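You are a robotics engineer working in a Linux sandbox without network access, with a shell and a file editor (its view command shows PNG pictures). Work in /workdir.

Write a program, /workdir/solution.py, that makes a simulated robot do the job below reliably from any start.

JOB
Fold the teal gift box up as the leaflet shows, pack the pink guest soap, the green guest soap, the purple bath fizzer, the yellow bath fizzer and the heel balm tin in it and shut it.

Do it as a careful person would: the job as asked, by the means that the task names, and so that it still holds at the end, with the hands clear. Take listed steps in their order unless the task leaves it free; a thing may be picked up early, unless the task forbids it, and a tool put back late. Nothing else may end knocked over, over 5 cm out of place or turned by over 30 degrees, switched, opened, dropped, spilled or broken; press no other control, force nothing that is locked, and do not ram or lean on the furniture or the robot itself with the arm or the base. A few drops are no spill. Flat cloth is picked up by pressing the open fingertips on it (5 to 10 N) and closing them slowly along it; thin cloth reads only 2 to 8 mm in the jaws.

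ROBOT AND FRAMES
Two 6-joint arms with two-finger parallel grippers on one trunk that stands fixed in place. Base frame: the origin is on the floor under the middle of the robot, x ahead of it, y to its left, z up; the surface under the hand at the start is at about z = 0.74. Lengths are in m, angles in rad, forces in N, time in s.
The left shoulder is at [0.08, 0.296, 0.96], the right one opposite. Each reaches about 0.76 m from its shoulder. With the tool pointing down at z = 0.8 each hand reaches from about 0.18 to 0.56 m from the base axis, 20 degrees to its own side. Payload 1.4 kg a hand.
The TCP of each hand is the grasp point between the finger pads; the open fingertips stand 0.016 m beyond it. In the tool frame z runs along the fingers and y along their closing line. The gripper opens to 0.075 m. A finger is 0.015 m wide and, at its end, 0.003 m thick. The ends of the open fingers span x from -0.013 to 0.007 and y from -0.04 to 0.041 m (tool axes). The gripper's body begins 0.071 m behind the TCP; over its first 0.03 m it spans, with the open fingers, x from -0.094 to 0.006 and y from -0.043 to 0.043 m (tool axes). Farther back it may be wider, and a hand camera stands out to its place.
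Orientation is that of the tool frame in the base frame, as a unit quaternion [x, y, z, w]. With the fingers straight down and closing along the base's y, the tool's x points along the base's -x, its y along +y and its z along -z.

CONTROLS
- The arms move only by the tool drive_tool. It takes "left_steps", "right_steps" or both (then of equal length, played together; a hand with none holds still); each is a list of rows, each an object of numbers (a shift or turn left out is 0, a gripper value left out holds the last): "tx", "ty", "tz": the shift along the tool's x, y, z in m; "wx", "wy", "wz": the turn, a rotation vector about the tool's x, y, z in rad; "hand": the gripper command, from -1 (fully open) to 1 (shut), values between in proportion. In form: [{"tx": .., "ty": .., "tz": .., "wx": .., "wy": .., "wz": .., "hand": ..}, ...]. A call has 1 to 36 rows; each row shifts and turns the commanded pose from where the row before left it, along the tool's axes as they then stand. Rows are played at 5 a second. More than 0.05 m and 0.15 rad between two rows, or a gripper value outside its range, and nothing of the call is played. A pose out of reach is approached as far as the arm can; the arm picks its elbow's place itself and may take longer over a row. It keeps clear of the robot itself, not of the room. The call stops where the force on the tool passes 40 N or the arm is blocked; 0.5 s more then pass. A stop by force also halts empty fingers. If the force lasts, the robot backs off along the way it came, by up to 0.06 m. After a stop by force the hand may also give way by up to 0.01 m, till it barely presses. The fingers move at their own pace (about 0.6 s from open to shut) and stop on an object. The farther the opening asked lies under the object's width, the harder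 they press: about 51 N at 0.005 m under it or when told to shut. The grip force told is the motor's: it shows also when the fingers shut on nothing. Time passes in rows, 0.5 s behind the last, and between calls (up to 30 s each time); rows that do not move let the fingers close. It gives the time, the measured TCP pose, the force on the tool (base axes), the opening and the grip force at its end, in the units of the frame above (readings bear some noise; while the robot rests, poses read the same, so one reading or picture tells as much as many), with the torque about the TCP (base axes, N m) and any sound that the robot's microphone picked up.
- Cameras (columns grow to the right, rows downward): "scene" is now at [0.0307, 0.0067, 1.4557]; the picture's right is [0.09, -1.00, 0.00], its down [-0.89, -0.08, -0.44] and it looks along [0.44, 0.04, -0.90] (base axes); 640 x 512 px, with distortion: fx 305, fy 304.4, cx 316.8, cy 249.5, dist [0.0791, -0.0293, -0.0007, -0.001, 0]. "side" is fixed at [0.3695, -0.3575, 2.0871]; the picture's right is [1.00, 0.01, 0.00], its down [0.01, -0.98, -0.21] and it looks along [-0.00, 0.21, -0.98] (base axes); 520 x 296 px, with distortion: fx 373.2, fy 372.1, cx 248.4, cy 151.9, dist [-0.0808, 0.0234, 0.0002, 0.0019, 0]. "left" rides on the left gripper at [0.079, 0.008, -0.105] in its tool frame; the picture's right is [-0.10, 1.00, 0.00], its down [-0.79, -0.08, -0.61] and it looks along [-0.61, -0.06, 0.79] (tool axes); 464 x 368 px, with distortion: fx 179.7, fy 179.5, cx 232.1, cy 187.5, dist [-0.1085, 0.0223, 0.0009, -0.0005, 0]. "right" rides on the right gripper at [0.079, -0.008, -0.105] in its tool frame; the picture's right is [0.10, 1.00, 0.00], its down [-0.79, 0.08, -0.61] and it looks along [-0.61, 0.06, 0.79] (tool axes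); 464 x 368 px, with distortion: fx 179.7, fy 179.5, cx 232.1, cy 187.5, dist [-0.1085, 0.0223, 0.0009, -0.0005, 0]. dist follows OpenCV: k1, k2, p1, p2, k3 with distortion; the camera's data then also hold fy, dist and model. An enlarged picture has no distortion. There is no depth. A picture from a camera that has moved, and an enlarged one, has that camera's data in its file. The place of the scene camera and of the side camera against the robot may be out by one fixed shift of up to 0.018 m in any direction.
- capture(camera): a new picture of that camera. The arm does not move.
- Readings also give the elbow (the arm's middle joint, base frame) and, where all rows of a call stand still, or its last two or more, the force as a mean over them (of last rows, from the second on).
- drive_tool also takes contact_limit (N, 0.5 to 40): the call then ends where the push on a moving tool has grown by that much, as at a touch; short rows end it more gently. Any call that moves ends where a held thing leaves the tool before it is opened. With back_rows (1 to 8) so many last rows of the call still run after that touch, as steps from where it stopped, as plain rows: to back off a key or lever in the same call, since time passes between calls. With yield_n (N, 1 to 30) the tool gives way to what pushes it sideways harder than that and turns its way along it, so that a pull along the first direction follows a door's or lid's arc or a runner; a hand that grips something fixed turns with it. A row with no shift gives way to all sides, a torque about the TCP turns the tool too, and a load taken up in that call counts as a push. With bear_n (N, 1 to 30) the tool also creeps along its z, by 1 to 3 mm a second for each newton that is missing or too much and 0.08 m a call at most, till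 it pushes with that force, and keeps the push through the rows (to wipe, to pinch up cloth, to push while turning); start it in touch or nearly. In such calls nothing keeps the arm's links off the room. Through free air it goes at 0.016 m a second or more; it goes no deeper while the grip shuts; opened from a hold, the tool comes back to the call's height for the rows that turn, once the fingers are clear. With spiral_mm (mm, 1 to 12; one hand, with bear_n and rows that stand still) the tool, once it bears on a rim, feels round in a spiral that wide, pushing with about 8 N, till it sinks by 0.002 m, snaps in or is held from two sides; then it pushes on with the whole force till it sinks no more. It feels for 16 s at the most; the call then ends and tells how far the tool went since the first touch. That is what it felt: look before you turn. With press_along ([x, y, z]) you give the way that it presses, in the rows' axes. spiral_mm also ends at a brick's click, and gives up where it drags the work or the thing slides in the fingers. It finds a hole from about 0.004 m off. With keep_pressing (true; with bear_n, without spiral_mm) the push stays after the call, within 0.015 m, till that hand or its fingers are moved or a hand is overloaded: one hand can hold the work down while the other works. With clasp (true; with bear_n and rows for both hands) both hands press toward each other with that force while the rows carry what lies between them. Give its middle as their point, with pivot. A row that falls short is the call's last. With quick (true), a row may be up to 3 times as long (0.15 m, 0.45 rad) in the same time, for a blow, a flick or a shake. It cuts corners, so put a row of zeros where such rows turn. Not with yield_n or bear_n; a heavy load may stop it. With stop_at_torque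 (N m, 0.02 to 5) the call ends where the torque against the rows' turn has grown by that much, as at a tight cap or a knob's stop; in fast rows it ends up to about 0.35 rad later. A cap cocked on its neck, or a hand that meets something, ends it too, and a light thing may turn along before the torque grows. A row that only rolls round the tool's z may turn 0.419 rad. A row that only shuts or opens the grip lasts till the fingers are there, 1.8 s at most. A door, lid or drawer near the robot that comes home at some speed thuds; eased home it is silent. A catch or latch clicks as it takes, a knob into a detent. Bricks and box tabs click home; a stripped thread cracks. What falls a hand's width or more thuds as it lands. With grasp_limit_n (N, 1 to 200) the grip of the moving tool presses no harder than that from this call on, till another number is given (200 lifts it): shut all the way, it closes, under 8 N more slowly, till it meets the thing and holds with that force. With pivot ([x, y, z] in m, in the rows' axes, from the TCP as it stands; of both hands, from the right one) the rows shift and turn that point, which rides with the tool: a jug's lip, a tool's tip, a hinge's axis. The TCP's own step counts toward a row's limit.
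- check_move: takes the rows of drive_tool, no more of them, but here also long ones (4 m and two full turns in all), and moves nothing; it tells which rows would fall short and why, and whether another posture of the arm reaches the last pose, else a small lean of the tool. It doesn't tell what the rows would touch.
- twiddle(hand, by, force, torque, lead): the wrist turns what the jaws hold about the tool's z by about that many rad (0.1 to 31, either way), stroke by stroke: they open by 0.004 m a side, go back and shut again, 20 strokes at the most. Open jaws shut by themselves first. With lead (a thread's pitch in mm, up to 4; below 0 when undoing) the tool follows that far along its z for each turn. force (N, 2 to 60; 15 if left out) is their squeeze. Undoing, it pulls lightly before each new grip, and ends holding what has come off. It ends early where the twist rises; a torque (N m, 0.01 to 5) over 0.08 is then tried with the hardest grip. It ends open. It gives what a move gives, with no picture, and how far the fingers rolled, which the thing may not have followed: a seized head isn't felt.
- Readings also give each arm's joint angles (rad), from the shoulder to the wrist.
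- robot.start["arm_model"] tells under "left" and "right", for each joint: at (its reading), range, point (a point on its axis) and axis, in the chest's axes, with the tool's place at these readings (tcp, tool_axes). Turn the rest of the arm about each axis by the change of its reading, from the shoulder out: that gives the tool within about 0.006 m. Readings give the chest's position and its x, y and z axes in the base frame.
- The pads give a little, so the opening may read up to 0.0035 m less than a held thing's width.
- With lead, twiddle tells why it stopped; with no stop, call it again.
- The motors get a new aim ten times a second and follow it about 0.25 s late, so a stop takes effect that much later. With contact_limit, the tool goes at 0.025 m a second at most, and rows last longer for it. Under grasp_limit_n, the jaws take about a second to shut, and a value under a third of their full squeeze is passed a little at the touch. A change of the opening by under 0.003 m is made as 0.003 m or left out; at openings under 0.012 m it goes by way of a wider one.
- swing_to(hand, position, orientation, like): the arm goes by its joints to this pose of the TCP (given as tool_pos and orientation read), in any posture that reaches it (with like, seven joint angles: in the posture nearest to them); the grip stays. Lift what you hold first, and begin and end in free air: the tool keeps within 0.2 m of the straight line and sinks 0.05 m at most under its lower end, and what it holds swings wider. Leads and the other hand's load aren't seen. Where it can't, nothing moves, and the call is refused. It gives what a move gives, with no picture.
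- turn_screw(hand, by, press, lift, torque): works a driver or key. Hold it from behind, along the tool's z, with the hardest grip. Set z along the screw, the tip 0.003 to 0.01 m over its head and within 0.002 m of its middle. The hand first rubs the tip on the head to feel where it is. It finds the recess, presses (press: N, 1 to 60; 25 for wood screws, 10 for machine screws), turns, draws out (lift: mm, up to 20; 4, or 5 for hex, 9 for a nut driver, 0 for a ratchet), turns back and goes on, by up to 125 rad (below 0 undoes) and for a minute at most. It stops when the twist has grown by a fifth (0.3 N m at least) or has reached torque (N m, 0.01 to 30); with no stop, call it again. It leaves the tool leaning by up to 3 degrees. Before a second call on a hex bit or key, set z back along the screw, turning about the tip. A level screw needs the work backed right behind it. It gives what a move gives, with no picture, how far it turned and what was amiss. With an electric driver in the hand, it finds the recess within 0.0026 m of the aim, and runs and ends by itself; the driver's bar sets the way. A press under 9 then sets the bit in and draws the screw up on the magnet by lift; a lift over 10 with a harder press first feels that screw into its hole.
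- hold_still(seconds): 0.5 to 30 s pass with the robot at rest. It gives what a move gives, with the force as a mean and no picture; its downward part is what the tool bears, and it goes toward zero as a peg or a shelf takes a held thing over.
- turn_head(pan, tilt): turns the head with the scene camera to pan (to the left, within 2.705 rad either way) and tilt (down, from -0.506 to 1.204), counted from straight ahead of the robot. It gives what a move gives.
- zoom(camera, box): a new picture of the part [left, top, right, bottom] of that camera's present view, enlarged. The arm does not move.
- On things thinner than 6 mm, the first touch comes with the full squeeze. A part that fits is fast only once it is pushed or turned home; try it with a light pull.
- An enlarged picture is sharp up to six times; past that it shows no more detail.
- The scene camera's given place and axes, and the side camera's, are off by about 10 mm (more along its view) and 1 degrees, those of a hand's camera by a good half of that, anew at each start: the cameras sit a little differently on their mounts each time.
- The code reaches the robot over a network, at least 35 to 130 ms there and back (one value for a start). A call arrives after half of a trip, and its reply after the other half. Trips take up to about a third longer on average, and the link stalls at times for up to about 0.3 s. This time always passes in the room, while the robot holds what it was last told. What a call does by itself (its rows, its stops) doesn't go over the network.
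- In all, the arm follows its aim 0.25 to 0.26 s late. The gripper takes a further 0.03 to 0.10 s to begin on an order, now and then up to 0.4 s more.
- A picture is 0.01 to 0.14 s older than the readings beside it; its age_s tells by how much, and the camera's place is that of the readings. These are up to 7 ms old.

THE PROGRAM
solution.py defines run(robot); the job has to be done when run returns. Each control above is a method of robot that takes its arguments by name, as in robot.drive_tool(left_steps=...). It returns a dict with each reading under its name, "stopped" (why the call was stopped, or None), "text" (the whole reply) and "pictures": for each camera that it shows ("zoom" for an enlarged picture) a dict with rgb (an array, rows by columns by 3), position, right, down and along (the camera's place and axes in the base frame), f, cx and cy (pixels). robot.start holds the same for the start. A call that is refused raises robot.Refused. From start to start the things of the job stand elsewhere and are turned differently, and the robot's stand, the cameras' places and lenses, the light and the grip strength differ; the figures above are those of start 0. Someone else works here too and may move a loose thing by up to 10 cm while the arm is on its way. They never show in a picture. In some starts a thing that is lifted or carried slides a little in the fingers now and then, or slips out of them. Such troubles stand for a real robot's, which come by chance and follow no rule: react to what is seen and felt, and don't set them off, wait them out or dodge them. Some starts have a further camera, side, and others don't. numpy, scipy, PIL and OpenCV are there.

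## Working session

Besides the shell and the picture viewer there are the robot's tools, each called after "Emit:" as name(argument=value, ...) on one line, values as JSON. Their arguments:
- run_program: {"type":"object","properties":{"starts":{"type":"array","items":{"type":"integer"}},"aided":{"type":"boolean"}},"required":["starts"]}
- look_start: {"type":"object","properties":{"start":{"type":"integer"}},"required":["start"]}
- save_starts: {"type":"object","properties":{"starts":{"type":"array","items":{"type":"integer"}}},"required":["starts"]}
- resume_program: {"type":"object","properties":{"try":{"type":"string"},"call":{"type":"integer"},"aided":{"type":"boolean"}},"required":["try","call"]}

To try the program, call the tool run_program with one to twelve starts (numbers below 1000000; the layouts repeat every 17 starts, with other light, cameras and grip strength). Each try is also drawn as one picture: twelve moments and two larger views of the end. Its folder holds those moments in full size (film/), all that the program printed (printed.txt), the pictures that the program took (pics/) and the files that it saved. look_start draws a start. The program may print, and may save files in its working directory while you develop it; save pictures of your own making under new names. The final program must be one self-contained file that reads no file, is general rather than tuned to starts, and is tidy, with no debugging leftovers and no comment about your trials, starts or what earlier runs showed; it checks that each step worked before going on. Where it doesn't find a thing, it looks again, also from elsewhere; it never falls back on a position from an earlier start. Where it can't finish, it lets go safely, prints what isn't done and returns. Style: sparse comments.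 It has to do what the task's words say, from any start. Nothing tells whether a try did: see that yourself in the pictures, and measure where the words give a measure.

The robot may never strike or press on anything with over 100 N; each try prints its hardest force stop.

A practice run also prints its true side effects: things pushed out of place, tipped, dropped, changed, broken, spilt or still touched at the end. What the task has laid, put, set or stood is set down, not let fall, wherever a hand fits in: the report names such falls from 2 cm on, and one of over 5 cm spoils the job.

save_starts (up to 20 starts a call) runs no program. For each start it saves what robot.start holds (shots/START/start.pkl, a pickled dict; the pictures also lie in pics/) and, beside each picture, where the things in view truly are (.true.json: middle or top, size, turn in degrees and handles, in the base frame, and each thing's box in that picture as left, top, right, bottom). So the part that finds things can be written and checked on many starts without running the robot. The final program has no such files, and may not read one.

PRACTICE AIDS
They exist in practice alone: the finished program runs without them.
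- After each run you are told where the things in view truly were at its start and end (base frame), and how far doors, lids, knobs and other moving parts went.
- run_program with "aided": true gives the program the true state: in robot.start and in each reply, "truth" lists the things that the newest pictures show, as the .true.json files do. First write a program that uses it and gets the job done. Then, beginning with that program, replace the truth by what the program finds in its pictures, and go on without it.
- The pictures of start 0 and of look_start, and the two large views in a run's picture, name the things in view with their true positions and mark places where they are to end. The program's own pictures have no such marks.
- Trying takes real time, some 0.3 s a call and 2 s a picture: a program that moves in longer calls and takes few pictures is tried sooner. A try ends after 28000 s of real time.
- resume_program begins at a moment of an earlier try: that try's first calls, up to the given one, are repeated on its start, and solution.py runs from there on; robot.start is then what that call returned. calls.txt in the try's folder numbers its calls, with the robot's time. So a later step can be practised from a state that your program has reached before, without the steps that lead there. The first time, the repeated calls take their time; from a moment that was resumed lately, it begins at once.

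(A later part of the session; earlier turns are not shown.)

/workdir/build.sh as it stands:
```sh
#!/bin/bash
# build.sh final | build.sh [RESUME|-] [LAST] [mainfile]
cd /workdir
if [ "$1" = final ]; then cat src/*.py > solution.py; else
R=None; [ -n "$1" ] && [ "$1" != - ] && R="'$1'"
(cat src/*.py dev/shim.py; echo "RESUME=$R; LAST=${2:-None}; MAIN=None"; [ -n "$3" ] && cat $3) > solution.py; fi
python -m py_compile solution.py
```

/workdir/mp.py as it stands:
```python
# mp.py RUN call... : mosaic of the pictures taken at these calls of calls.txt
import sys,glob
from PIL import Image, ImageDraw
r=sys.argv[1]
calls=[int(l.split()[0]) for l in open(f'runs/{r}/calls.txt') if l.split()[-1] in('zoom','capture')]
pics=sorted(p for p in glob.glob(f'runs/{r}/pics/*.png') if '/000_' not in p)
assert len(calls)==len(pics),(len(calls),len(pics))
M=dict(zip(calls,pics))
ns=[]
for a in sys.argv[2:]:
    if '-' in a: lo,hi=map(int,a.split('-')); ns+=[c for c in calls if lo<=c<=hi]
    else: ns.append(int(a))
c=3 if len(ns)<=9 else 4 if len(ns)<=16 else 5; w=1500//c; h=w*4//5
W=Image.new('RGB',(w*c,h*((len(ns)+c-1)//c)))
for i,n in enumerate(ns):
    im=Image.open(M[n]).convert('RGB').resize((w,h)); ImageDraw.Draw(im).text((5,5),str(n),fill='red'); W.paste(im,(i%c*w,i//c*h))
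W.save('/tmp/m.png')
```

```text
truly, at the end (base frame, m): teal gift box middle [0.397, -0.085, 0.741], turned -179.0 degrees; pink guest soap middle [0.361, -0.058, 0.752], turned -89.0 degrees; green guest soap middle [0.431, -0.057, 0.752], turned -87.0 degrees; purple bath fizzer middle [0.396, -0.12, 0.752], turned -89.0 degrees; yellow bath fizzer middle [0.346, -0.113, 0.752], turned -89.0 degrees; heel balm tin middle [0.446, -0.109, 0.752], turned -88.0 degrees; soap tray middle [0.39, 0.13, 0.745], turned -90.0 degrees; teal gift box right front ear middle [0.333, -0.007, 0.767], turned to 89.6 degrees (shut 90.0, open 0.0); yellow t-shirt middle [0.659, 0.35, 0.782], its own corners (two of the hem, then the upper outer ends) [[0.659, 0.423, 0.745], [0.673, 0.35, 0.745], [0.566, 0.296, 0.745], [0.744, 0.399, 0.745]], the middle of its top edge [0.65, 0.27, 0.751], 19% lying open; teal gift box wall top middle [0.395, -0.006, 0.792], turned to 90.9 degrees (shut 90.0, open 0.0); teal gift box front wall middle [0.395, -0.003, 0.767], turned to 89.4 degrees (shut 90.0, open 0.0); small washing basket middle [0.66, 0.35, 0.782], turned -180.0 degrees; teal gift box inner wall middle [0.395, -0.01, 0.767], turned to 88.3 degrees (shut 90.0, open 0.0); teal gift box lid flap middle [0.395, -0.014, 0.767], turned to 85.8 degrees (shut 90.0, open 0.0); teal gift box right back ear middle [0.335, -0.164, 0.767], turned to 89.4 degrees (shut 90.0, open 0.0); teal gift box left front ear middle [0.457, -0.005, 0.767], turned to 89.6 degrees (shut 90.0, open 0.0)
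truly, parts that move: teal gift box right side turns from 90 (shut) to 0 (open) degrees: 0 at the start, 0 to 139.4 on the way, 89.5 at the end; teal gift box right front ear turns from 90 (shut) to 0 (open) degrees: -0 at the start, -6.7 to 150 on the way, 89.6 at the end; teal gift box front wall turns from 90 (shut) to 0 (open) degrees: -0 at the start, -0.2 to 91.3 on the way, 89.4 at the end; teal gift box right back ear turns from 90 (shut) to 0 (open) degrees: 0 at the start, -6.8 to 149.1 on the way, 89.4 at the end; teal gift box wall top turns from 90 (shut) to 0 (open) degrees: -0 at the start, -0.3 to 97.2 on the way, 90.9 at the end; teal gift box inner wall turns from 90 (shut) to 0 (open) degrees: -0 at the start, -0.1 to 107.1 on the way, 88.3 at the end; teal gift box back wall turns from 90 (shut) to 0 (open) degrees: -0 at the start, -0.7 to 90.5 on the way, 87.6 at the end; teal gift box left side turns from 90 (shut) to 0 (open) degrees: 0 at the start, 0 to 141.4 on the way, 90.2 at the end
The box is folded, packed and shut.

start 1042: the program ran to its end; ended at 1172 s after 585 calls; force stops 0; side effects: none; picture: runs/113_start1042/film.png
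truly, at the start (base frame, m): teal gift box middle [0.441, -0.243, 0.741], turned 174.0 degrees; pink guest soap middle [0.451, 0.084, 0.753], turned -82.0 degrees; teal gift box inside top [0.441, -0.245, 0.743], turned 174.0 degrees; green guest soap middle [0.54, 0.009, 0.753], turned -82.0 degrees; purple bath fizzer middle [0.458, 0.002, 0.753], turned -85.0 degrees; yellow bath fizzer middle [0.532, 0.091, 0.753], turned -85.0 degrees; heel balm tin middle [0.616, 0.059, 0.753], turned -85.0 degrees; teal gift box right side middle [0.325, -0.231, 0.741], turned to 0.0 degrees (shut 90.0, open 0.0); teal gift box right front ear middle [0.336, -0.124, 0.741], turned to -0.0 degrees (shut 90.0, open 0.0); teal gift box front wall middle [0.453, -0.136, 0.741], turned to -0.0 degrees (shut 90.0, open 0.0); teal gift box wall top middle [0.455, -0.108, 0.741], turned to -0.0 degrees (shut 90.0, open 0.0); teal gift box inner wall middle [0.458, -0.079, 0.741], turned to -0.0 degrees (shut 90.0, open 0.0); teal gift box right back ear middle [0.314, -0.337, 0.741], turned to 0.0 degrees (shut 90.0, open 0.0); teal gift box back wall middle [0.43, -0.35, 0.741], turned to -0.0 degrees (shut 90.0, open 0.0); teal gift box left side middle [0.558, -0.255, 0.741], turned to 0.0 degrees (shut 90.0, open 0.0); teal gift box left front ear middle [0.569, -0.148, 0.741], turned to -0.0 degrees (shut 90.0, open 0.0)
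truly, at the end (base frame, m): teal gift box middle [0.4, -0.144, 0.741], turned -179.0 degrees; pink guest soap middle [0.362, -0.11, 0.752], turned -92.0 degrees; green guest soap middle [0.43, -0.108, 0.752], turned -87.0 degrees; purple bath fizzer middle [0.399, -0.183, 0.752], turned -84.0 degrees; yellow bath fizzer middle [0.347, -0.169, 0.752], turned -88.0 degrees; heel balm tin middle [0.45, -0.167, 0.752], turned -80.0 degrees; teal gift box back wall middle [0.401, -0.227, 0.767], turned to 87.7 degrees (shut 90.0, open 0.0); teal gift box left back ear middle [0.464, -0.221, 0.767], turned to 89.5 degrees (shut 90.0, open 0.0); soap tray middle [0.536, 0.052, 0.745], turned -84.0 degrees
truly, parts that move: teal gift box right side turns from 90 (shut) to 0 (open) degrees: 0 at the start, 0 to 140.2 on the way, 89.7 at the end; teal gift box right front ear turns from 90 (shut) to 0 (open) degrees: -0 at the start, -8.3 to 149.2 on the way, 89.6 at the end; teal gift box front wall turns from 90 (shut) to 0 (open) degrees: -0 at the start, -0.1 to 91 on the way, 89.4 at the end; teal gift box wall top turns from 90 (shut) to 0 (open) degrees: -0 at the start, -0.3 to 96.9 on the way, 91.5 at the end; teal gift box inner wall turns from 90 (shut) to 0 (open) degrees: -0 at the start, -0.1 to 107.6 on the way, 87.7 at the end; teal gift box right back ear turns from 90 (shut) to 0 (open) degrees: 0 at the start, -8.5 to 149 on the way, 89.5 at the end; teal gift box back wall turns from 90 (shut) to 0 (open) degrees: -0 at the start, -0.3 to 90.5 on the way, 87.7 at the end; teal gift box left side turns from 90 (shut) to 0 (open) degrees: 0 at the start, 0 to 141.4 on the way, 90 at the end
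The box is folded, packed and shut.

start 1043: the program ran to its end; ended at 1174 s after 582 calls; force stops 0; side effects: none; picture: runs/113_start1043/film.png
truly, at the start (base frame, m): teal gift box middle [0.485, -0.113, 0.741], turned -159.0 degrees; pink guest soap middle [0.41, 0.22, 0.753], turned -87.0 degrees; teal gift box inside top [0.486, -0.114, 0.743], turned -159.0 degrees; green guest soap middle [0.492, 0.138, 0.753], turned -87.0 degrees; purple bath fizzer middle [0.41, 0.138, 0.753], turned -90.0 degrees; yellow bath fizzer middle [0.492, 0.22, 0.753], turned -90.0 degrees; heel balm tin middle [0.572, 0.18, 0.753], turned -90.0 degrees; soap tray middle [0.49, 0.18, 0.745], turned -90.0 degrees; teal gift box right front ear middle [0.337, -0.055, 0.741], turned to -0.0 degrees (shut 90.0, open 0.0); teal gift box inner wall middle [0.425, 0.04, 0.741], turned to -0.0 degrees (shut 90.0, open 0.0); teal gift box wall top middle [0.436, 0.014, 0.741], turned to -0.0 degrees (shut 90.0, open 0.0); teal gift box right side middle [0.376, -0.155, 0.741], turned to 0.0 degrees (shut 90.0, open 0.0); teal gift box front wall middle [0.446, -0.013, 0.741], turned to -0.0 degrees (shut 90.0, open 0.0); teal gift box left front ear middle [0.555, 0.03, 0.741], turned to -0.0 degrees (shut 90.0, open 0.0); teal gift box right back ear middle [0.415, -0.255, 0.741], turned to 0.0 degrees (shut 90.0, open 0.0); teal gift box back wall middle [0.524, -0.213, 0.741], turned to -0.0 degrees (shut 90.0, open 0.0)
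truly, at the end (base frame, m): teal gift box middle [0.404, -0.074, 0.741], turned -180.0 degrees; pink guest soap middle [0.367, -0.045, 0.752], turned -89.0 degrees; teal gift box inside top [0.404, -0.076, 0.743], turned -180.0 degrees; green guest soap middle [0.437, -0.045, 0.752], turned -89.0 degrees; purple bath fizzer middle [0.403, -0.108, 0.752], turned -88.0 degrees; yellow bath fizzer middle [0.354, -0.1, 0.752], turned -88.0 degrees; heel balm tin middle [0.455, -0.098, 0.752], turned -88.0 degrees; soap tray middle [0.491, 0.182, 0.745], turned -89.0 degrees; teal gift box right front ear middle [0.342, 0.004, 0.767], turned to 89.6 degrees (shut 90.0, open 0.0); teal gift box wall top middle [0.404, 0.004, 0.792], turned to 92.0 degrees (shut 90.0, open 0.0); teal gift box front wall middle [0.404, 0.008, 0.767], turned to 89.4 degrees (shut 90.0, open 0.0); teal gift box inner wall middle [0.404, 0.001, 0.767], turned to 87.2 degrees (shut 90.0, open 0.0); teal gift box lid flap middle [0.404, -0.004, 0.765], turned to 85.0 degrees (shut 90.0, open 0.0); teal gift box left front ear middle [0.466, 0.004, 0.767], turned to 89.6 degrees (shut 90.0, open 0.0); teal gift box right side middle [0.312, -0.074, 0.767], turned to 89.7 degrees (shut 90.0, open 0.0)
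truly, parts that move: teal gift box right front ear turns from 90 (shut) to 0 (open) degrees: -0 at the start, -5.7 to 149.4 on the way, 89.6 at the end; teal gift box inner wall turns from 90 (shut) to 0 (open) degrees: -0 at the start, -0 to 109.1 on the way, 87.2 at the end; teal gift box wall top turns from 90 (shut) to 0 (open) degrees: -0 at the start, -0.5 to 96.8 on the way, 92 at the end; teal gift box right side turns from 90 (shut) to 0 (open) degrees: 0 at the start, 0 to 138.6 on the way, 89.7 at the end; teal gift box front wall turns from 90 (shut) to 0 (open) degrees: -0 at the start, -0.1 to 90.6 on the way, 89.4 at the end; teal gift box left front ear turns from 90 (shut) to 0 (open) degrees: -0 at the start, -19.8 to 149.5 on the way, 89.6 at the end; teal gift box right back ear turns from 90 (shut) to 0 (open) degrees: 0 at the start, -5.9 to 148.6 on the way, 89.5 at the end; teal gift box back wall turns from 90 (shut) to 0 (open) degrees: -0 at the start, -0.5 to 90.5 on the way, 87.7 at the end
The box is folded, packed and shut.

start 1049: the program ran to its end; ended at 1266 s after 663 calls; force stops 1, the hardest at 40 N; side effects: none; picture: runs/113_start1049/film.png
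truly, at the start (base frame, m): teal gift box middle [0.471, -0.276, 0.741], turned 179.0 degrees; pink guest soap middle [0.41, 0.12, 0.753], turned -87.0 degrees; teal gift box inside top [0.471, -0.278, 0.743], turned 179.0 degrees; green guest soap middle [0.492, 0.038, 0.753], turned -87.0 degrees; purple bath fizzer middle [0.41, 0.038, 0.753], turned -90.0 degrees; yellow bath fizzer middle [0.492, 0.12, 0.753], turned -90.0 degrees; heel balm tin middle [0.572, 0.08, 0.753], turned -90.0 degrees; teal gift box right front ear middle [0.356, -0.167, 0.741], turned to -0.0 degrees (shut 90.0, open 0.0); teal gift box right side middle [0.354, -0.275, 0.741], turned to 0.0 degrees (shut 90.0, open 0.0); teal gift box front wall middle [0.473, -0.169, 0.741], turned to -0.0 degrees (shut 90.0, open 0.0); teal gift box wall top middle [0.473, -0.14, 0.741], turned to -0.0 degrees (shut 90.0, open 0.0); teal gift box inner wall middle [0.474, -0.112, 0.741], turned to -0.0 degrees (shut 90.0, open 0.0); teal gift box right back ear middle [0.352, -0.381, 0.741], turned to 0.0 degrees (shut 90.0, open 0.0); teal gift box back wall middle [0.469, -0.384, 0.741], turned to -0.0 degrees (shut 90.0, open 0.0); teal gift box left front ear middle [0.59, -0.171, 0.741], turned to -0.0 degrees (shut 90.0, open 0.0); teal gift box left side middle [0.588, -0.278, 0.741], turned to 0.0 degrees (shut 90.0, open 0.0)
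truly, at the end (base frame, m): teal gift box middle [0.395, -0.103, 0.741], turned -180.0 degrees; pink guest soap middle [0.358, -0.074, 0.752], turned -91.0 degrees; teal gift box inside top [0.395, -0.105, 0.743], turned -180.0 degrees; green guest soap middle [0.426, -0.072, 0.752], turned -91.0 degrees; purple bath fizzer middle [0.393, -0.141, 0.752], turned -88.0 degrees; yellow bath fizzer middle [0.345, -0.127, 0.752], turned -101.0 degrees; heel balm tin middle [0.44, -0.123, 0.752], turned -88.0 degrees; soap tray middle [0.487, 0.084, 0.745], turned -90.0 degrees; teal gift box wall top middle [0.395, -0.024, 0.792], turned to 91.7 degrees (shut 90.0, open 0.0); teal gift box right front ear middle [0.332, -0.025, 0.767], turned to 89.6 degrees (shut 90.0, open 0.0); teal gift box front wall middle [0.395, -0.021, 0.767], turned to 89.5 degrees (shut 90.0, open 0.0); teal gift box inner wall middle [0.395, -0.028, 0.767], turned to 87.5 degrees (shut 90.0, open 0.0); teal gift box lid flap middle [0.395, -0.033, 0.765], turned to 85.0 degrees (shut 90.0, open 0.0); teal gift box left front ear middle [0.457, -0.024, 0.767], turned to 89.6 degrees (shut 90.0, open 0.0); teal gift box right back ear middle [0.332, -0.182, 0.767], turned to 89.5 degrees (shut 90.0, open 0.0)
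truly, parts that move: teal gift box right front ear turns from 90 (shut) to 0 (open) degrees: -0 at the start, -9.1 to 149.7 on the way, 89.6 at the end; teal gift box right side turns from 90 (shut) to 0 (open) degrees: 0 at the start, 0 to 140.6 on the way, 89.7 at the end; teal gift box front wall turns from 90 (shut) to 0 (open) degrees: -0 at the start, -0.3 to 90.7 on the way, 89.5 at the end; teal gift box wall top turns from 90 (shut) to 0 (open) degrees: -0 at the start, -0.4 to 96.1 on the way, 91.7 at the end; teal gift box inner wall turns from 90 (shut) to 0 (open) degrees: -0 at the start, -0 to 107.4 on the way, 87.5 at the end; teal gift box right back ear turns from 90 (shut) to 0 (open) degrees: 0 at the start, -9.3 to 148.4 on the way, 89.5 at the end; teal gift box back wall turns from 90 (shut) to 0 (open) degrees: -0 at the start, -1 to 90.5 on the way, 87.7 at the end; teal gift box left front ear turns from 90 (shut) to 0 (open) degrees: -0 at the start, -15.1 to 149.6 on the way, 89.6 at the end
The box is folded, packed and shut.
```

```bash
cd /workdir && cp -r src src_113 && cp solution.py sol_113.py && awk 'NR>500{printf "%s %s %s| ", $1,$2,substr($4,1,4)} NR>500&&NR%12==0{print ""}' runs/113_start1033/calls.txt; python mp.py 113_start1033 535-604
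```

```text
501 982.4 driv| 502 984.0 driv| 503 985.1 hold| 504 985.1 capt| 
505 986.4 driv| 506 988.0 driv| 507 992.3 driv| 508 996.9 driv| 509 998.1 driv| 510 999.7 driv| 511 1001.5 driv| 512 1003.5 driv| 513 1007.7 driv| 514 1007.8 zoom| 515 1008.2 zoom| 516 1011.9 driv| 
517 1013.5 driv| 518 1014.5 hold| 519 1014.6 capt| 520 1016.1 driv| 521 1017.7 driv| 522 1022.1 driv| 523 1024.7 driv| 524 1026.0 driv| 525 1028.6 driv| 526 1030.6 driv| 527 1034.6 driv| 528 1034.7 zoom| 
529 1035.1 zoom| 530 1035.2 zoom| 531 1035.3 zoom| 532 1035.4 zoom| 533 1035.5 zoom| 534 1035.6 zoom| 535 1035.7 zoom| 536 1035.8 zoom| 537 1039.7 driv| 538 1040.7 hold| 539 1040.8 capt| 540 1044.6 driv| 
541 1047.8 driv| 542 1048.9 hold| 543 1049.0 capt| 544 1052.2 driv| 545 1052.3 zoom| 546 1056.3 driv| 547 1057.1 swin| 548 1058.2 hold| 549 1058.3 capt| 550 1060.9 driv| 551 1062.9 driv| 552 1066.3 driv| 
553 1066.4 zoom| 554 1066.8 zoom| 555 1066.9 zoom| 556 1067.0 zoom| 557 1067.1 zoom| 558 1067.2 zoom| 559 1067.3 zoom| 560 1067.5 zoom| 561 1067.5 zoom| 562 1071.4 driv| 563 1072.5 hold| 564 1072.5 capt| 
565 1076.4 driv| 566 1079.6 driv| 567 1080.6 hold| 568 1080.7 capt| 569 1084.2 driv| 570 1084.2 zoom| 571 1088.3 driv| 572 1089.9 driv| 573 1091.0 hold| 574 1091.0 capt| 575 1092.5 driv| 576 1094.1 driv| 
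577 1101.9 driv| 578 1104.7 driv| 579 1106.0 driv| 580 1107.5 driv| 581 1109.1 driv| 582 1110.9 driv| 583 1112.9 driv| 584 1117.0 driv| 585 1117.0 zoom| 586 1117.5 zoom| 587 1117.6 zoom| 588 1117.7 zoom| 
589 1117.8 zoom| 590 1117.9 zoom| 591 1118.0 zoom| 592 1118.1 zoom| 593 1118.2 zoom| 594 1122.0 driv| 595 1123.1 hold| 596 1123.2 capt| 597 1127.0 driv| 598 1130.2 driv| 599 1131.4 hold| 600 1131.5 capt| 
601 1134.7 driv| 602 1134.9 zoom| 603 1142.4 driv| 604 1144.8 driv| 
```

View /tmp/m.png

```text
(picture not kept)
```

```bash
cd /workdir && cat > sig.py <<'E'
# sig.py RUNPREFIX: drives between pictures (c = capture, S = swing_to)
import sys,glob
for p in sys.argv[1:]:
  for d in sorted(glob.glob(f'runs/{p}*')):
    out=[];n=0;s=''
    for l in open(d+'/calls.txt'):
        k=l.split()[-1]
        if k=='swing_to': s='S'
        if k in('zoom','capture'): out.append(f"{n}{s}{'c' if k=='capture' else ''}"+(f"@{l.split()[0]}" if n>14 else ''));n=0;s=''
        else: n+=1
    print(d[5:],' '.join(out[24:]))
E
python sig.py 113_start1037 113_start1039 113_start1049 113_start1041; for d in runs/100* runs/106* runs/109* runs/113*; do echo -n "$(basename $d|cut -c10-):$(awk '$1>300 && $4=="capture"' $d/calls.txt | wc -l) "; done
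```

```text
113_start1037 0 0 0c 0 1 7 1 6 1 7 1 5 1 7 1 7 1 9 1 5 1 9 1 7 1 6 1 6 1 4 1 6 1 5 1 5 9 1 21@244 1 5 21@274 1 5 21@304 1 5 32@345 0 1 7 1 6 1 1 9 1 5 1 7 1 7 1 7 1 9 1 7 1 7 1 8 1 5 2 4 6 1 5 3 0 3c 6 0 4c 10 0 3c 10 0 4c 10 0 4c 10 0 3c 11 2 4 8 15@624 2 10 0
113_start1039 0 0 0c 0 1 7 1 7 1 7 1 8 1 4 1 9 1 4 1 6 1 6 1 7 1 9 1 7 1 6 1 4 1 6 1 5 1 5 9 1 20@252 1 4 20@280 1 4 20@308 1 4 21@337 1 4 20@365 1 4 34@407 0 1 7 1 7 1 1 6 1 9 1 16@470 1 5 1 7 1 7 1 7 1 9 1 16@539 1 7 1 7 1 8 1 5 2 4 7 1 6 3 0 4c 10 0 4c 10 0 4c 11 0 4c 11 0 4c 3 0 3c 11 2 5 8 16@739 2 9 0
113_start1049 0 0 0c 0 5 1 7 1 7 1 9 1 4 1 9 1 4 1 7 1 7 1 8 1 9S 1 8 1 6 1 5 1 6 1 5 1 6 1 5 10S 1 29@273 0 1 6 1 6 1 1 6 1 9 1 16@334 1 5 1 7 1 7 1 7 1 9 1 15@402 1 7 1 7 1 8 1 5 2 4 7 1 5 3 0 4c 13S 0 3c 10 0 3c 8 0 0 0 0 0 0 0 0 2c 3c 1 4Sc 10 0 4c 10 0 3c 11 0 3c 11 2 4 8S 16@637 2 9 0 1 3 5
113_start1041 0 0 0c 0 1 6 1 6 1 6 1 9 1 5 1 8 1 5 1 7 1 6 1 7 1 9 1 6 1 6 1 5 1 6 1 5 1 5 1 5 10 1 30@271 0 1 7 1 7 1 7 1 9 1 5 1 7 1 7 1 7 1 9 1 7 1 7 1 8 1 5 2 4 7 1 6 3 0 4c 10 0 3c 10 0 4c 10 0 3c 10 0 3c 10 2 5 8 16@549 2 10 0
204:5 205:5 206:5 207:5 208:0 209:5 210:5 211:5 212:5 213:0 214:5 216:0 1003:5 1004:5 1005:6 1006:6 1007:6 1008:5 1009:5 1010:13 1011:5 1012:5 1013:17 1015:5 1014:5 1016:5 1017:5 1018:5 1019:5 1021:2 1023:5 1025:5 1027:6 1028:5 1030:5 1032:0 1033:12 1034:5 1035:6 1036:5 1037:6 1038:5 1039:6 1040:5 1041:5 1042:5 1043:5 1049:9 
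```

```bash
cd /workdir && python sig.py 109 | grep -o "^[^ ]*\| [0-9]*S\?@[23][0-9][0-9]" | tr '\n' ' '; ./build.sh - 6
```

```text
109_start1014  33@271  15@330 109_start1016  30@274 109_start1017  29@257  16@359 109_start1018  32S@253 109_start1019  32@265  15@316 109_start1021  29@242 109_start1023  29@267 109_start1025  28@256  15@317 109_start1027  29@266 109_start1028  31@259  16@363 109_start1030  15@261  31S@301 109_start1032  15S@251 
```

Emit:
run_program(starts=[1033,1037,1039], aided=true)

```text
start 1033: the program ran to its end; ended at 466 s after 246 calls; force stops 0; side effects: none; picture: runs/114_start1033/film.png
truly, at the start (base frame, m): teal gift box middle [0.317, -0.194, 0.741], turned -158.0 degrees; pink guest soap middle [0.26, 0.17, 0.753], turned -87.0 degrees; teal gift box inside top [0.318, -0.195, 0.743], turned -158.0 degrees; green guest soap middle [0.342, 0.088, 0.753], turned -87.0 degrees; purple bath fizzer middle [0.26, 0.088, 0.753], turned -90.0 degrees; yellow bath fizzer middle [0.342, 0.17, 0.753], turned -90.0 degrees; heel balm tin middle [0.422, 0.13, 0.753], turned -90.0 degrees; soap tray middle [0.34, 0.13, 0.745], turned -90.0 degrees; teal gift box front wall middle [0.276, -0.095, 0.741], turned to -0.0 degrees (shut 90.0, open 0.0); teal gift box wall top middle [0.265, -0.068, 0.741], turned to -0.0 degrees (shut 90.0, open 0.0); teal gift box inner wall middle [0.255, -0.042, 0.741], turned to -0.0 degrees (shut 90.0, open 0.0); teal gift box right front ear middle [0.168, -0.139, 0.741], turned to -0.0 degrees (shut 90.0, open 0.0); teal gift box left front ear middle [0.385, -0.05, 0.741], turned to -0.0 degrees (shut 90.0, open 0.0); teal gift box right side middle [0.209, -0.238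, 0.741], turned to 0.0 degrees (shut 90.0, open 0.0); teal gift box left side middle [0.426, -0.149, 0.741], turned to 0.0 degrees (shut 90.0, open 0.0); teal gift box back wall middle [0.358, -0.293, 0.741], turned to -0.0 degrees (shut 90.0, open 0.0)
truly, at the end (base frame, m): teal gift box middle [0.375, -0.184, 0.742], turned 177.0 degrees; pink guest soap middle [0.26, 0.17, 0.753], turned -87.0 degrees; teal gift box inside top [0.374, -0.186, 0.743], turned 177.0 degrees; green guest soap middle [0.342, 0.088, 0.753], turned -87.0 degrees; purple bath fizzer middle [0.26, 0.088, 0.753], turned -90.0 degrees; yellow bath fizzer middle [0.342, 0.17, 0.753], turned -90.0 degrees; heel balm tin middle [0.422, 0.13, 0.753], turned -90.0 degrees; teal gift box left back ear middle [0.433, -0.268, 0.767], turned to 85.9 degrees (shut 90.0, open 0.0); teal gift box left side middle [0.466, -0.189, 0.767], turned to 89.7 degrees (shut 90.0, open 0.0); teal gift box back wall middle [0.369, -0.291, 0.742], turned to -0.1 degrees (shut 90.0, open 0.0); teal gift box left lid wing middle [0.469, -0.402, 0.742], turned to 0.0 degrees (shut 90.0, open 0.0); teal gift box right back ear middle [0.307, -0.26, 0.767], turned to 86.5 degrees (shut 90.0, open 0.0); teal gift box left front ear middle [0.441, -0.109, 0.767], turned to 89.6 degrees (shut 90.0, open 0.0); teal gift box lid middle [0.363, -0.393, 0.741], turned to 0.0 degrees (shut 90.0, open 0.0); teal gift box wall top middle [0.379, -0.106, 0.792], turned to 94.0 degrees (shut 90.0, open 0.0); gift box leaflet middle [0.651, -0.231, 0.873], turned -78.0 degrees
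truly, parts that move: teal gift box front wall turns from 90 (shut) to 0 (open) degrees: -0 at the start, -0.1 to 90.7 on the way, 89.5 at the end; teal gift box wall top turns from 90 (shut) to 0 (open) degrees: -0 at the start, -1.1 to 96.1 on the way, 94 at the end; teal gift box inner wall turns from 90 (shut) to 0 (open) degrees: -0 at the start, -0 to 108.2 on the way, 85.2 at the end; teal gift box right front ear turns from 90 (shut) to 0 (open) degrees: -0 at the start, -20.7 to 150.3 on the way, 89.6 at the end; teal gift box left front ear turns from 90 (shut) to 0 (open) degrees: -0 at the start, -13 to 148.6 on the way, 89.6 at the end; teal gift box right side turns from 90 (shut) to 0 (open) degrees: 0 at the start, 0 to 145.7 on the way, 89.7 at the end; teal gift box left side turns from 90 (shut) to 0 (open) degrees: 0 at the start, 0 to 142.5 on the way, 89.7 at the end; teal gift box back wall turns from 90 (shut) to 0 (open) degrees: -0 at the start, -0.7 to 0.4 on the way, -0.1 at the end
1@62 2@63 3@151 4@196 5@213 6@246

start 1037: the program ran to its end; ended at 497 s after 264 calls; force stops 0; side effects: none; picture: runs/114_start1037/film.png
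truly, at the start (base frame, m): teal gift box middle [0.372, -0.137, 0.741], turned 171.0 degrees; pink guest soap middle [0.31, 0.22, 0.753], turned -87.0 degrees; teal gift box inside top [0.372, -0.139, 0.743], turned 171.0 degrees; green guest soap middle [0.392, 0.138, 0.753], turned -87.0 degrees; purple bath fizzer middle [0.31, 0.138, 0.753], turned -90.0 degrees; yellow bath fizzer middle [0.392, 0.22, 0.753], turned -90.0 degrees; heel balm tin middle [0.472, 0.18, 0.753], turned -90.0 degrees; teal gift box right side middle [0.256, -0.118, 0.741], turned to 0.0 degrees (shut 90.0, open 0.0); teal gift box right front ear middle [0.273, -0.012, 0.741], turned to -0.0 degrees (shut 90.0, open 0.0); teal gift box front wall middle [0.389, -0.031, 0.741], turned to -0.0 degrees (shut 90.0, open 0.0); teal gift box right back ear middle [0.239, -0.224, 0.741], turned to 0.0 degrees (shut 90.0, open 0.0); teal gift box wall top middle [0.393, -0.002, 0.741], turned to -0.0 degrees (shut 90.0, open 0.0); soap tray middle [0.39, 0.18, 0.745], turned -90.0 degrees; teal gift box inner wall middle [0.398, 0.026, 0.741], turned to -0.0 degrees (shut 90.0, open 0.0); teal gift box back wall middle [0.355, -0.243, 0.741], turned to -0.0 degrees (shut 90.0, open 0.0); teal gift box left side middle [0.488, -0.155, 0.741], turned to 0.0 degrees (shut 90.0, open 0.0)
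truly, at the end (base frame, m): teal gift box middle [0.379, -0.198, 0.742], turned 176.0 degrees; pink guest soap middle [0.31, 0.22, 0.753], turned -87.0 degrees; teal gift box inside top [0.379, -0.2, 0.743], turned 176.0 degrees; green guest soap middle [0.392, 0.138, 0.753], turned -87.0 degrees; purple bath fizzer middle [0.31, 0.138, 0.753], turned -90.0 degrees; yellow bath fizzer middle [0.392, 0.22, 0.753], turned -90.0 degrees; heel balm tin middle [0.472, 0.18, 0.753], turned -90.0 degrees; teal gift box left back ear middle [0.437, -0.283, 0.767], turned to 83.4 degrees (shut 90.0, open 0.0); teal gift box left side middle [0.471, -0.204, 0.767], turned to 89.8 degrees (shut 90.0, open 0.0); teal gift box back wall middle [0.372, -0.305, 0.742], turned to -0.1 degrees (shut 90.0, open 0.0); teal gift box left lid wing middle [0.472, -0.417, 0.742], turned to 0.0 degrees (shut 90.0, open 0.0); teal gift box right back ear middle [0.311, -0.275, 0.767], turned to 83.9 degrees (shut 90.0, open 0.0); teal gift box left front ear middle [0.447, -0.124, 0.767], turned to 89.6 degrees (shut 90.0, open 0.0); teal gift box lid middle [0.366, -0.407, 0.741], turned to 0.0 degrees (shut 90.0, open 0.0); teal gift box wall top middle [0.384, -0.12, 0.792], turned to 94.2 degrees (shut 90.0, open 0.0); teal gift box inner wall middle [0.384, -0.123, 0.767], turned to 85.0 degrees (shut 90.0, open 0.0)
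truly, parts that move: teal gift box right side turns from 90 (shut) to 0 (open) degrees: 0 at the start, 0 to 144.3 on the way, 89.8 at the end; teal gift box right front ear turns from 90 (shut) to 0 (open) degrees: -0 at the start, -17.8 to 149.8 on the way, 89.6 at the end; teal gift box front wall turns from 90 (shut) to 0 (open) degrees: -0 at the start, -0.1 to 90.6 on the way, 89.5 at the end; teal gift box right back ear turns from 90 (shut) to 0 (open) degrees: 0 at the start, -18.1 to 145 on the way, 83.9 at the end; teal gift box wall top turns from 90 (shut) to 0 (open) degrees: -0 at the start, -0.3 to 97.2 on the way, 94.2 at the end; teal gift box inner wall turns from 90 (shut) to 0 (open) degrees: -0 at the start, -0 to 107 on the way, 85 at the end; teal gift box back wall turns from 90 (shut) to 0 (open) degrees: -0 at the start, -0.5 to 0.2 on the way, -0.1 at the end; teal gift box left side turns from 90 (shut) to 0 (open) degrees: 0 at the start, 0 to 145.9 on the way, 89.8 at the end
1@62 2@63 3@152 4@197 5@225 6@264

start 1039: the program ran to its end; ended at 671 s after 376 calls; force stops 0; side effects: none; picture: runs/114_start1039/film.png
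truly, at the start (base frame, m): teal gift box middle [0.42, -0.166, 0.741], turned 169.0 degrees; pink guest soap middle [0.31, 0.17, 0.753], turned -87.0 degrees; teal gift box inside top [0.42, -0.167, 0.743], turned 169.0 degrees; green guest soap middle [0.392, 0.088, 0.753], turned -87.0 degrees; purple bath fizzer middle [0.31, 0.088, 0.753], turned -90.0 degrees; yellow bath fizzer middle [0.392, 0.17, 0.753], turned -90.0 degrees; heel balm tin middle [0.472, 0.13, 0.753], turned -90.0 degrees; teal gift box right front ear middle [0.325, -0.039, 0.741], turned to -0.0 degrees (shut 90.0, open 0.0); teal gift box right side middle [0.305, -0.144, 0.741], turned to 0.0 degrees (shut 90.0, open 0.0); soap tray middle [0.39, 0.13, 0.745], turned -90.0 degrees; teal gift box front wall middle [0.44, -0.06, 0.741], turned to -0.0 degrees (shut 90.0, open 0.0); teal gift box wall top middle [0.445, -0.032, 0.741], turned to -0.0 degrees (shut 90.0, open 0.0); teal gift box inner wall middle [0.45, -0.004, 0.741], turned to -0.0 degrees (shut 90.0, open 0.0); teal gift box right back ear middle [0.286, -0.249, 0.741], turned to 0.0 degrees (shut 90.0, open 0.0); teal gift box back wall middle [0.4, -0.271, 0.741], turned to -0.0 degrees (shut 90.0, open 0.0); teal gift box left front ear middle [0.555, -0.081, 0.741], turned to -0.0 degrees (shut 90.0, open 0.0)
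truly, at the end (base frame, m): teal gift box middle [0.381, -0.206, 0.742], turned -180.0 degrees; pink guest soap middle [0.31, 0.17, 0.753], turned -87.0 degrees; teal gift box inside top [0.381, -0.208, 0.743], turned -180.0 degrees; green guest soap middle [0.392, 0.088, 0.753], turned -87.0 degrees; purple bath fizzer middle [0.31, 0.088, 0.753], turned -90.0 degrees; yellow bath fizzer middle [0.392, 0.17, 0.753], turned -90.0 degrees; heel balm tin middle [0.472, 0.13, 0.753], turned -90.0 degrees; teal gift box right back ear middle [0.316, -0.287, 0.77], turned to 84.7 degrees (shut 90.0, open 0.0); teal gift box left back ear middle [0.448, -0.286, 0.77], turned to 85.3 degrees (shut 90.0, open 0.0); teal gift box back wall middle [0.382, -0.313, 0.742], turned to 0.0 degrees (shut 90.0, open 0.0); teal gift box right side middle [0.287, -0.206, 0.767], turned to 84.3 degrees (shut 90.0, open 0.0); teal gift box left side middle [0.476, -0.205, 0.767], turned to 84.1 degrees (shut 90.0, open 0.0); teal gift box inner wall middle [0.381, -0.108, 0.808], turned to 24.2 degrees (shut 90.0, open 0.0); teal gift box right front ear middle [0.316, -0.126, 0.77], turned to 86.7 degrees (shut 90.0, open 0.0); teal gift box left front ear middle [0.446, -0.125, 0.77], turned to 84.8 degrees (shut 90.0, open 0.0); teal gift box front wall middle [0.381, -0.108, 0.761], turned to 50.5 degrees (shut 90.0, open 0.0)
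truly, parts that move: teal gift box right front ear turns from 90 (shut) to 0 (open) degrees: -0 at the start, -16.4 to 149.8 on the way, 86.7 at the end; teal gift box right side turns from 90 (shut) to 0 (open) degrees: 0 at the start, 0 to 143.8 on the way, 84.3 at the end; teal gift box front wall turns from 90 (shut) to 0 (open) degrees: -0 at the start, -0.1 to 90.9 on the way, 50.5 at the end; teal gift box wall top turns from 90 (shut) to 0 (open) degrees: -0 at the start, -0.3 to 91.7 on the way, 51.8 at the end; teal gift box inner wall turns from 90 (shut) to 0 (open) degrees: -0 at the start, -0 to 46 on the way, 24.2 at the end; teal gift box right back ear turns from 90 (shut) to 0 (open) degrees: 0 at the start, -16.7 to 146.8 on the way, 84.7 at the end; teal gift box back wall turns from 90 (shut) to 0 (open) degrees: -0 at the start, -0.6 to 1.4 on the way, 0 at the end; teal gift box left front ear turns from 90 (shut) to 0 (open) degrees: -0 at the start, -14.6 to 146.6 on the way, 84.8 at the end
1@62 2@63 3@144 4@188 5@207 GAVE UP 376 Stuck('the tabs do not click into their slots')
```

```bash
cd /workdir; for s in 1037 1039; do grep "roll_over\|draw_home\|fit.*front" runs/114_start$s/trace.txt | head -22 | cut -c1-150; echo; done
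```

```text
   fit 387,-188,-3 moved[ 0.1  0.2 -0.4] err[ 1.  -0.5  0.1] mis=0.000 d=0.3 fs85? ns84 inner22/19 ffe87? nfe87? fbe83? nbe84 front18
#229 roll_over  l -13,121,42 e=-3,1,1 F=-1,2,2 w=75.0/0  
#230 roll_over  l -11,99,40 e=-1,1,3 F=-2,0,1 w=75.0/0  
#231 roll_over  l -11,84,54 e=-1,3,-8 F=-1,1,-4 w=75.0/0 front=41 
#232 roll_over  l -11,76,59 e=-1,6,-7 F=-2,5,-2 w=75.0/0 front=58 
#233 roll_over  l -12,59,65 e=-2,-1,-2 F=-1,5,-3 w=75.0/1 front=89 ffe=92 nfe=92 
#234 roll_over  l -12,64,59 e=-2,-1,2 F=1,3,-1 w=52.5/0 front=91 ffe=94 nfe=94 top=53 
#235 roll_over  l -11,68,46 e=-1,3,-4 F=4,-3,0 w=49.6/1 front=84 inner=27 ffe=89 nfe=89 top=69 
#236 roll_over  l -10,70,39 e=-0,6,-4 F=1,-0,3 w=46.8/2 inner=36 ns=88 top=78 
#237 roll_over  l -10,70,42 e=-0,5,-9 F=-1,0,1 w=46.6/0 front=81 inner=28 
#238 roll_over  l -10,73,38 e=0,9,-5 F=-1,1,6 w=47.0/2 front=83 inner=38 ns=90 top=81 
#239 roll_over  l -9,69,28 e=1,-2,7 F=0,-0,0 w=26.5/3 r 7,-42,12 e=7,3,8 F=-1,-1,-0 w=0.0/36 [383,-201,-3 t0] front=89 inner=55 fs=90 top=97 stopped i
#240 roll_over  l -10,70,25 e=-0,-2,4 F=1,0,5 w=26.2/2 r 3,-47,6 e=3,-2,2 F=1,-2,14 w=0.0/36  
#241 draw_home  l -14,68,10 e=-4,-3,-7 F=-0,1,5 w=29.4/0 inner=60 
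#242 draw_home  l -18,82,10 e=-8,4,-7 F=1,-1,-2 w=8.4/51 [379,-198,-4 t0] front=90 inner=107 top=73 
   fit 384,-187,-4 moved[-3.8 -2.4 -0.9] err[ 1.3 -1.1  0.2] mis=0.000 d=0.3 fs90 ns90 inner19/85? ffe88? nfe89? fbe85 nbe84 front90

   fit 384,-220,0 moved[-0.3 -0.5 -0.1] err[-0.6 -0.1 -0.2] mis=0.000 d=0.3 ns84 fs84? inner20 ffe85? nfe88 fbe85? nbe84 front16
#212 roll_over  l -13,122,41 e=-3,1,1 F=-3,1,1 w=75.2/0  
#213 roll_over  l -10,100,40 e=-0,2,3 F=-3,3,2 w=75.2/0  
#214 roll_over  l -11,87,56 e=-1,5,-6 F=-2,5,-1 w=75.2/0 front=40 
#215 roll_over  l -11,76,62 e=-1,6,-5 F=-2,5,-2 w=75.2/0 front=60 
#216 roll_over  l -11,59,67 e=-1,-1,0 F=-3,9,-1 w=75.2/0 front=90 ffe=95 nfe=94 top=50 
#217 roll_over  l -12,64,61 e=-2,-1,4 F=1,3,-0 w=52.8/1 nfe=96 
#218 roll_over  l -12,68,49 e=-2,3,-1 F=-0,1,2 w=46.8/0 front=84 inner=30 ffe=89 nfe=89 top=64 
#219 roll_over  l -11,69,40 e=-1,5,-3 F=0,0,3 w=47.2/2 inner=39 ns=88 top=78 
#220 roll_over  l -11,70,43 e=-1,5,-7 F=1,-2,1 w=47.2/0 front=82 inner=30 
#221 roll_over  l -11,72,41 e=-1,8,-2 F=1,-1,4 w=47.2/2 inner=38 top=80 
#222 roll_over  l -10,74,43 e=-0,9,-7 F=1,-2,2 w=47.2/1 front=78 inner=31 
#223 roll_over  l -11,75,44 e=-1,11,1 F=-1,-1,8 w=47.2/2 inner=39 ns=90 top=77 
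#224 roll_over  l -10,75,43 e=-0,10,-8 F=-0,-4,3 w=47.2/1 inner=34 
#225 roll_over  l -11,76,45 e=-1,12,1 F=-1,-1,9 w=47.2/2 inner=44 top=74 
#226 roll_over  l -11,76,43 e=-1,11,-8 F=-1,-3,3 w=47.2/2 front=75 inner=35 top=78 
#227 roll_over  l -11,78,46 e=-1,14,2 F=-1,-1,10 w=47.2/3 inner=44 top=73 
   fit 384,-221,0 moved[ 0.1 -1.   0. ] err[ 0.5 -0.2 -0.2] mis=0.000 d=0.3 ns84 fs85 inner28/22 ffe84 nfe86 fbe85? nbe84 front46
#241 roll_over  l -10,108,73 e=0,-1,4 F=0,-1,2 w=75.2/0  
#242 roll_over  l -12,96,56 e=-2,2,3 F=-0,1,1 w=75.2/0  
#243 roll_over  l -11,79,65 e=-1,-3,3 F=-0,2,-2 w=75.2/0 front=59 
#244 roll_over  l -11,67,69 e=-1,-3,2 F=-0,5,-0 w=75.2/0 front=78 ffe=88 
```

```bash
cd /workdir && python ro.py -i 108 114 | cut -d'|' -f1,3-6 | sed 's/ o[^|]*|/ /' | cut -c1-200; grep -n -A14 "self.angles.update(front=50" src_106/80_folder.py | cut -c1-140; ls runs | grep "^10[1-7]" | tr '\n' ' '
```

```text
108:1013 o87,31 F2,4 89/63/29 e99 i49,61|o95,21 F0,3 88/94/35 e90 i53,42|o85,22 F-5,3 89/97/59 e90 i59,23
108:208 o87,33 F2,1 88/59/29 e95 i48,64|o92,24 F0,2 87/87/36 e89 i50,45|o84,22 F-0,4 89/93/62 e90 i58,23
108:216 o89,31 F1,1 85/68/28 e90 i50,60|o93,23 F1,3 86/88/36 e89 i51,44|o85,22 F1,4 89/97/56 e90 i59,23|o125,50 F1,1 51/56/59 e86 i79,109
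108:311 o86,32 F1,3 88/63/27 e95 i47,63|o92,25 F-2,5 87/82/39 e89 i51,46|o83,22 F-0,4 89/92/63 e90 i56,23
108:325 o87,32 F1,2 86/64/30 e91 i48,62|o91,24 F1,4 87/82/41 e89 i50,46|o82,21 F1,4 89/96/59 e90 i55,22
108:326 o86,33 F2,1 89/62/28 e95 i47,63|o92,24 F2,3 87/86/36 e89 i50,45|o83,23 F1,3 88/90/64 e90 i56,24
108:335 o87,32 F1,2 87/68/28 e93 i49,61|o93,25 F-1,2 87/85/37 e89 i51,47|o85,23 F-1,4 89/97/59 e90 i59,23
108:336 o85,32 F-1,2 88/58/33 e94 i47,62|o90,27 F-2,4 86/77/41 e89 i49,48|o85,22 F-2,3 89/94/62 e90 i59,23
108:349 o87,31 F2,2 91/60/28 e98 i48,61|o94,24 F-1,4 87/84/38 e89 i53,44|o86,22 F0,3 88/90/64 e90 i59,23
108:351 o85,33 F1,1 88/60/29 e94 i47,63|o90,29 F-1,4 86/80/38 e89 i49,49|o91,26 F3,1 83/78/29 e89 i51,54|o92,27 F-3,4 85/82/38 e89 i51,48
108:352 o135,37 F0,2 43/58/20 e87 i89,96|o119,22 F1,2 43/58/20 e87 i73,81|o104,32 F4,-1 54/58/20 e87 i57,90|o93,38 F6,-0 78/58/20 e88 i43,94
108:354 o87,33 F-0,2 89/61/28 e96 i48,63|o93,24 F1,3 87/86/38 e89 i52,45|o84,21 F1,4 89/93/64 e90 i59,22
114:1033 o87,30 F-0,1 86/67/28 e92 i47,61|o91,25 F-1,3 86/84/38 e89 i49,46|o83,21 F1,3 89/93/63 e90 i57,22
114:1037 o88,31 F-3,0 84/69/27 e89 i48,61|o91,28 F-0,3 85/78/36 e89 i49,50|o89,28 F0,1 81/78/28 e89 i52,56|o93,27 F1,6 83/81/38 e89 i52,49
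114:1039 o86,35 F1,2 84/64/30 e89 i49,64|o90,29 F0,3 85/78/39 e89 i48,51|o89,29 F-2,1 82/76/30 e89 i51,57|o93,30 F-1,4 83/80/38 e89 i51,52
150:        self.angles.update(front=50, top=45, inner=65)
151-        self.go(left=[under(90, 34, 38, 48, (-3, -3), 2.5)] * 2, **gently)
152-        # The hand keeps its lean till the inner wall gives, or the outer finger would come down on the wall's top.
153-        for press in range(7, 23, 3):
154-            self.go(left=[under(90, 31, 28, 46, (press / 3 - 3, -press), 2.5)] * 2, **gently)
155-            if self.tip('left')[2] < 38:
156-                break
157-        else:
158-            raise Snag('the inner wall does not get past the ears')
159-        self.go(left=[under(90, 21, 15, 38, (-1, -5), 2.5)] + [under(90, 19, 2, 27, (0, -4), 3)] * 2,
160-                right=[ON_BASE._replace(push=-14 * EZ)], **gently)
161-        self.draw_home()
162-        self.seat_tabs()
163-
164-    def draw_home(self):
101_start208 101_start213 101_start216 102_start208 103_start54 104_start310 104_start311 104_start314 104_start315 104_start317 104_start318 104_start319 104_start320 104_start321 104_start322 104_start323 104_start324 105_start311 105_start325 105_start326 105_start329 105_start330 105_start332 105_start333 105_start335 105_start336 105_start339 105_start341 105_start349 106_start1003 106_start1004 106_start1005 106_start1006 106_start1007 106_start1008 106_start1009 106_start1010 106_start1011 106_start1012 106_start1013 106_start1015 107_start1013 
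```

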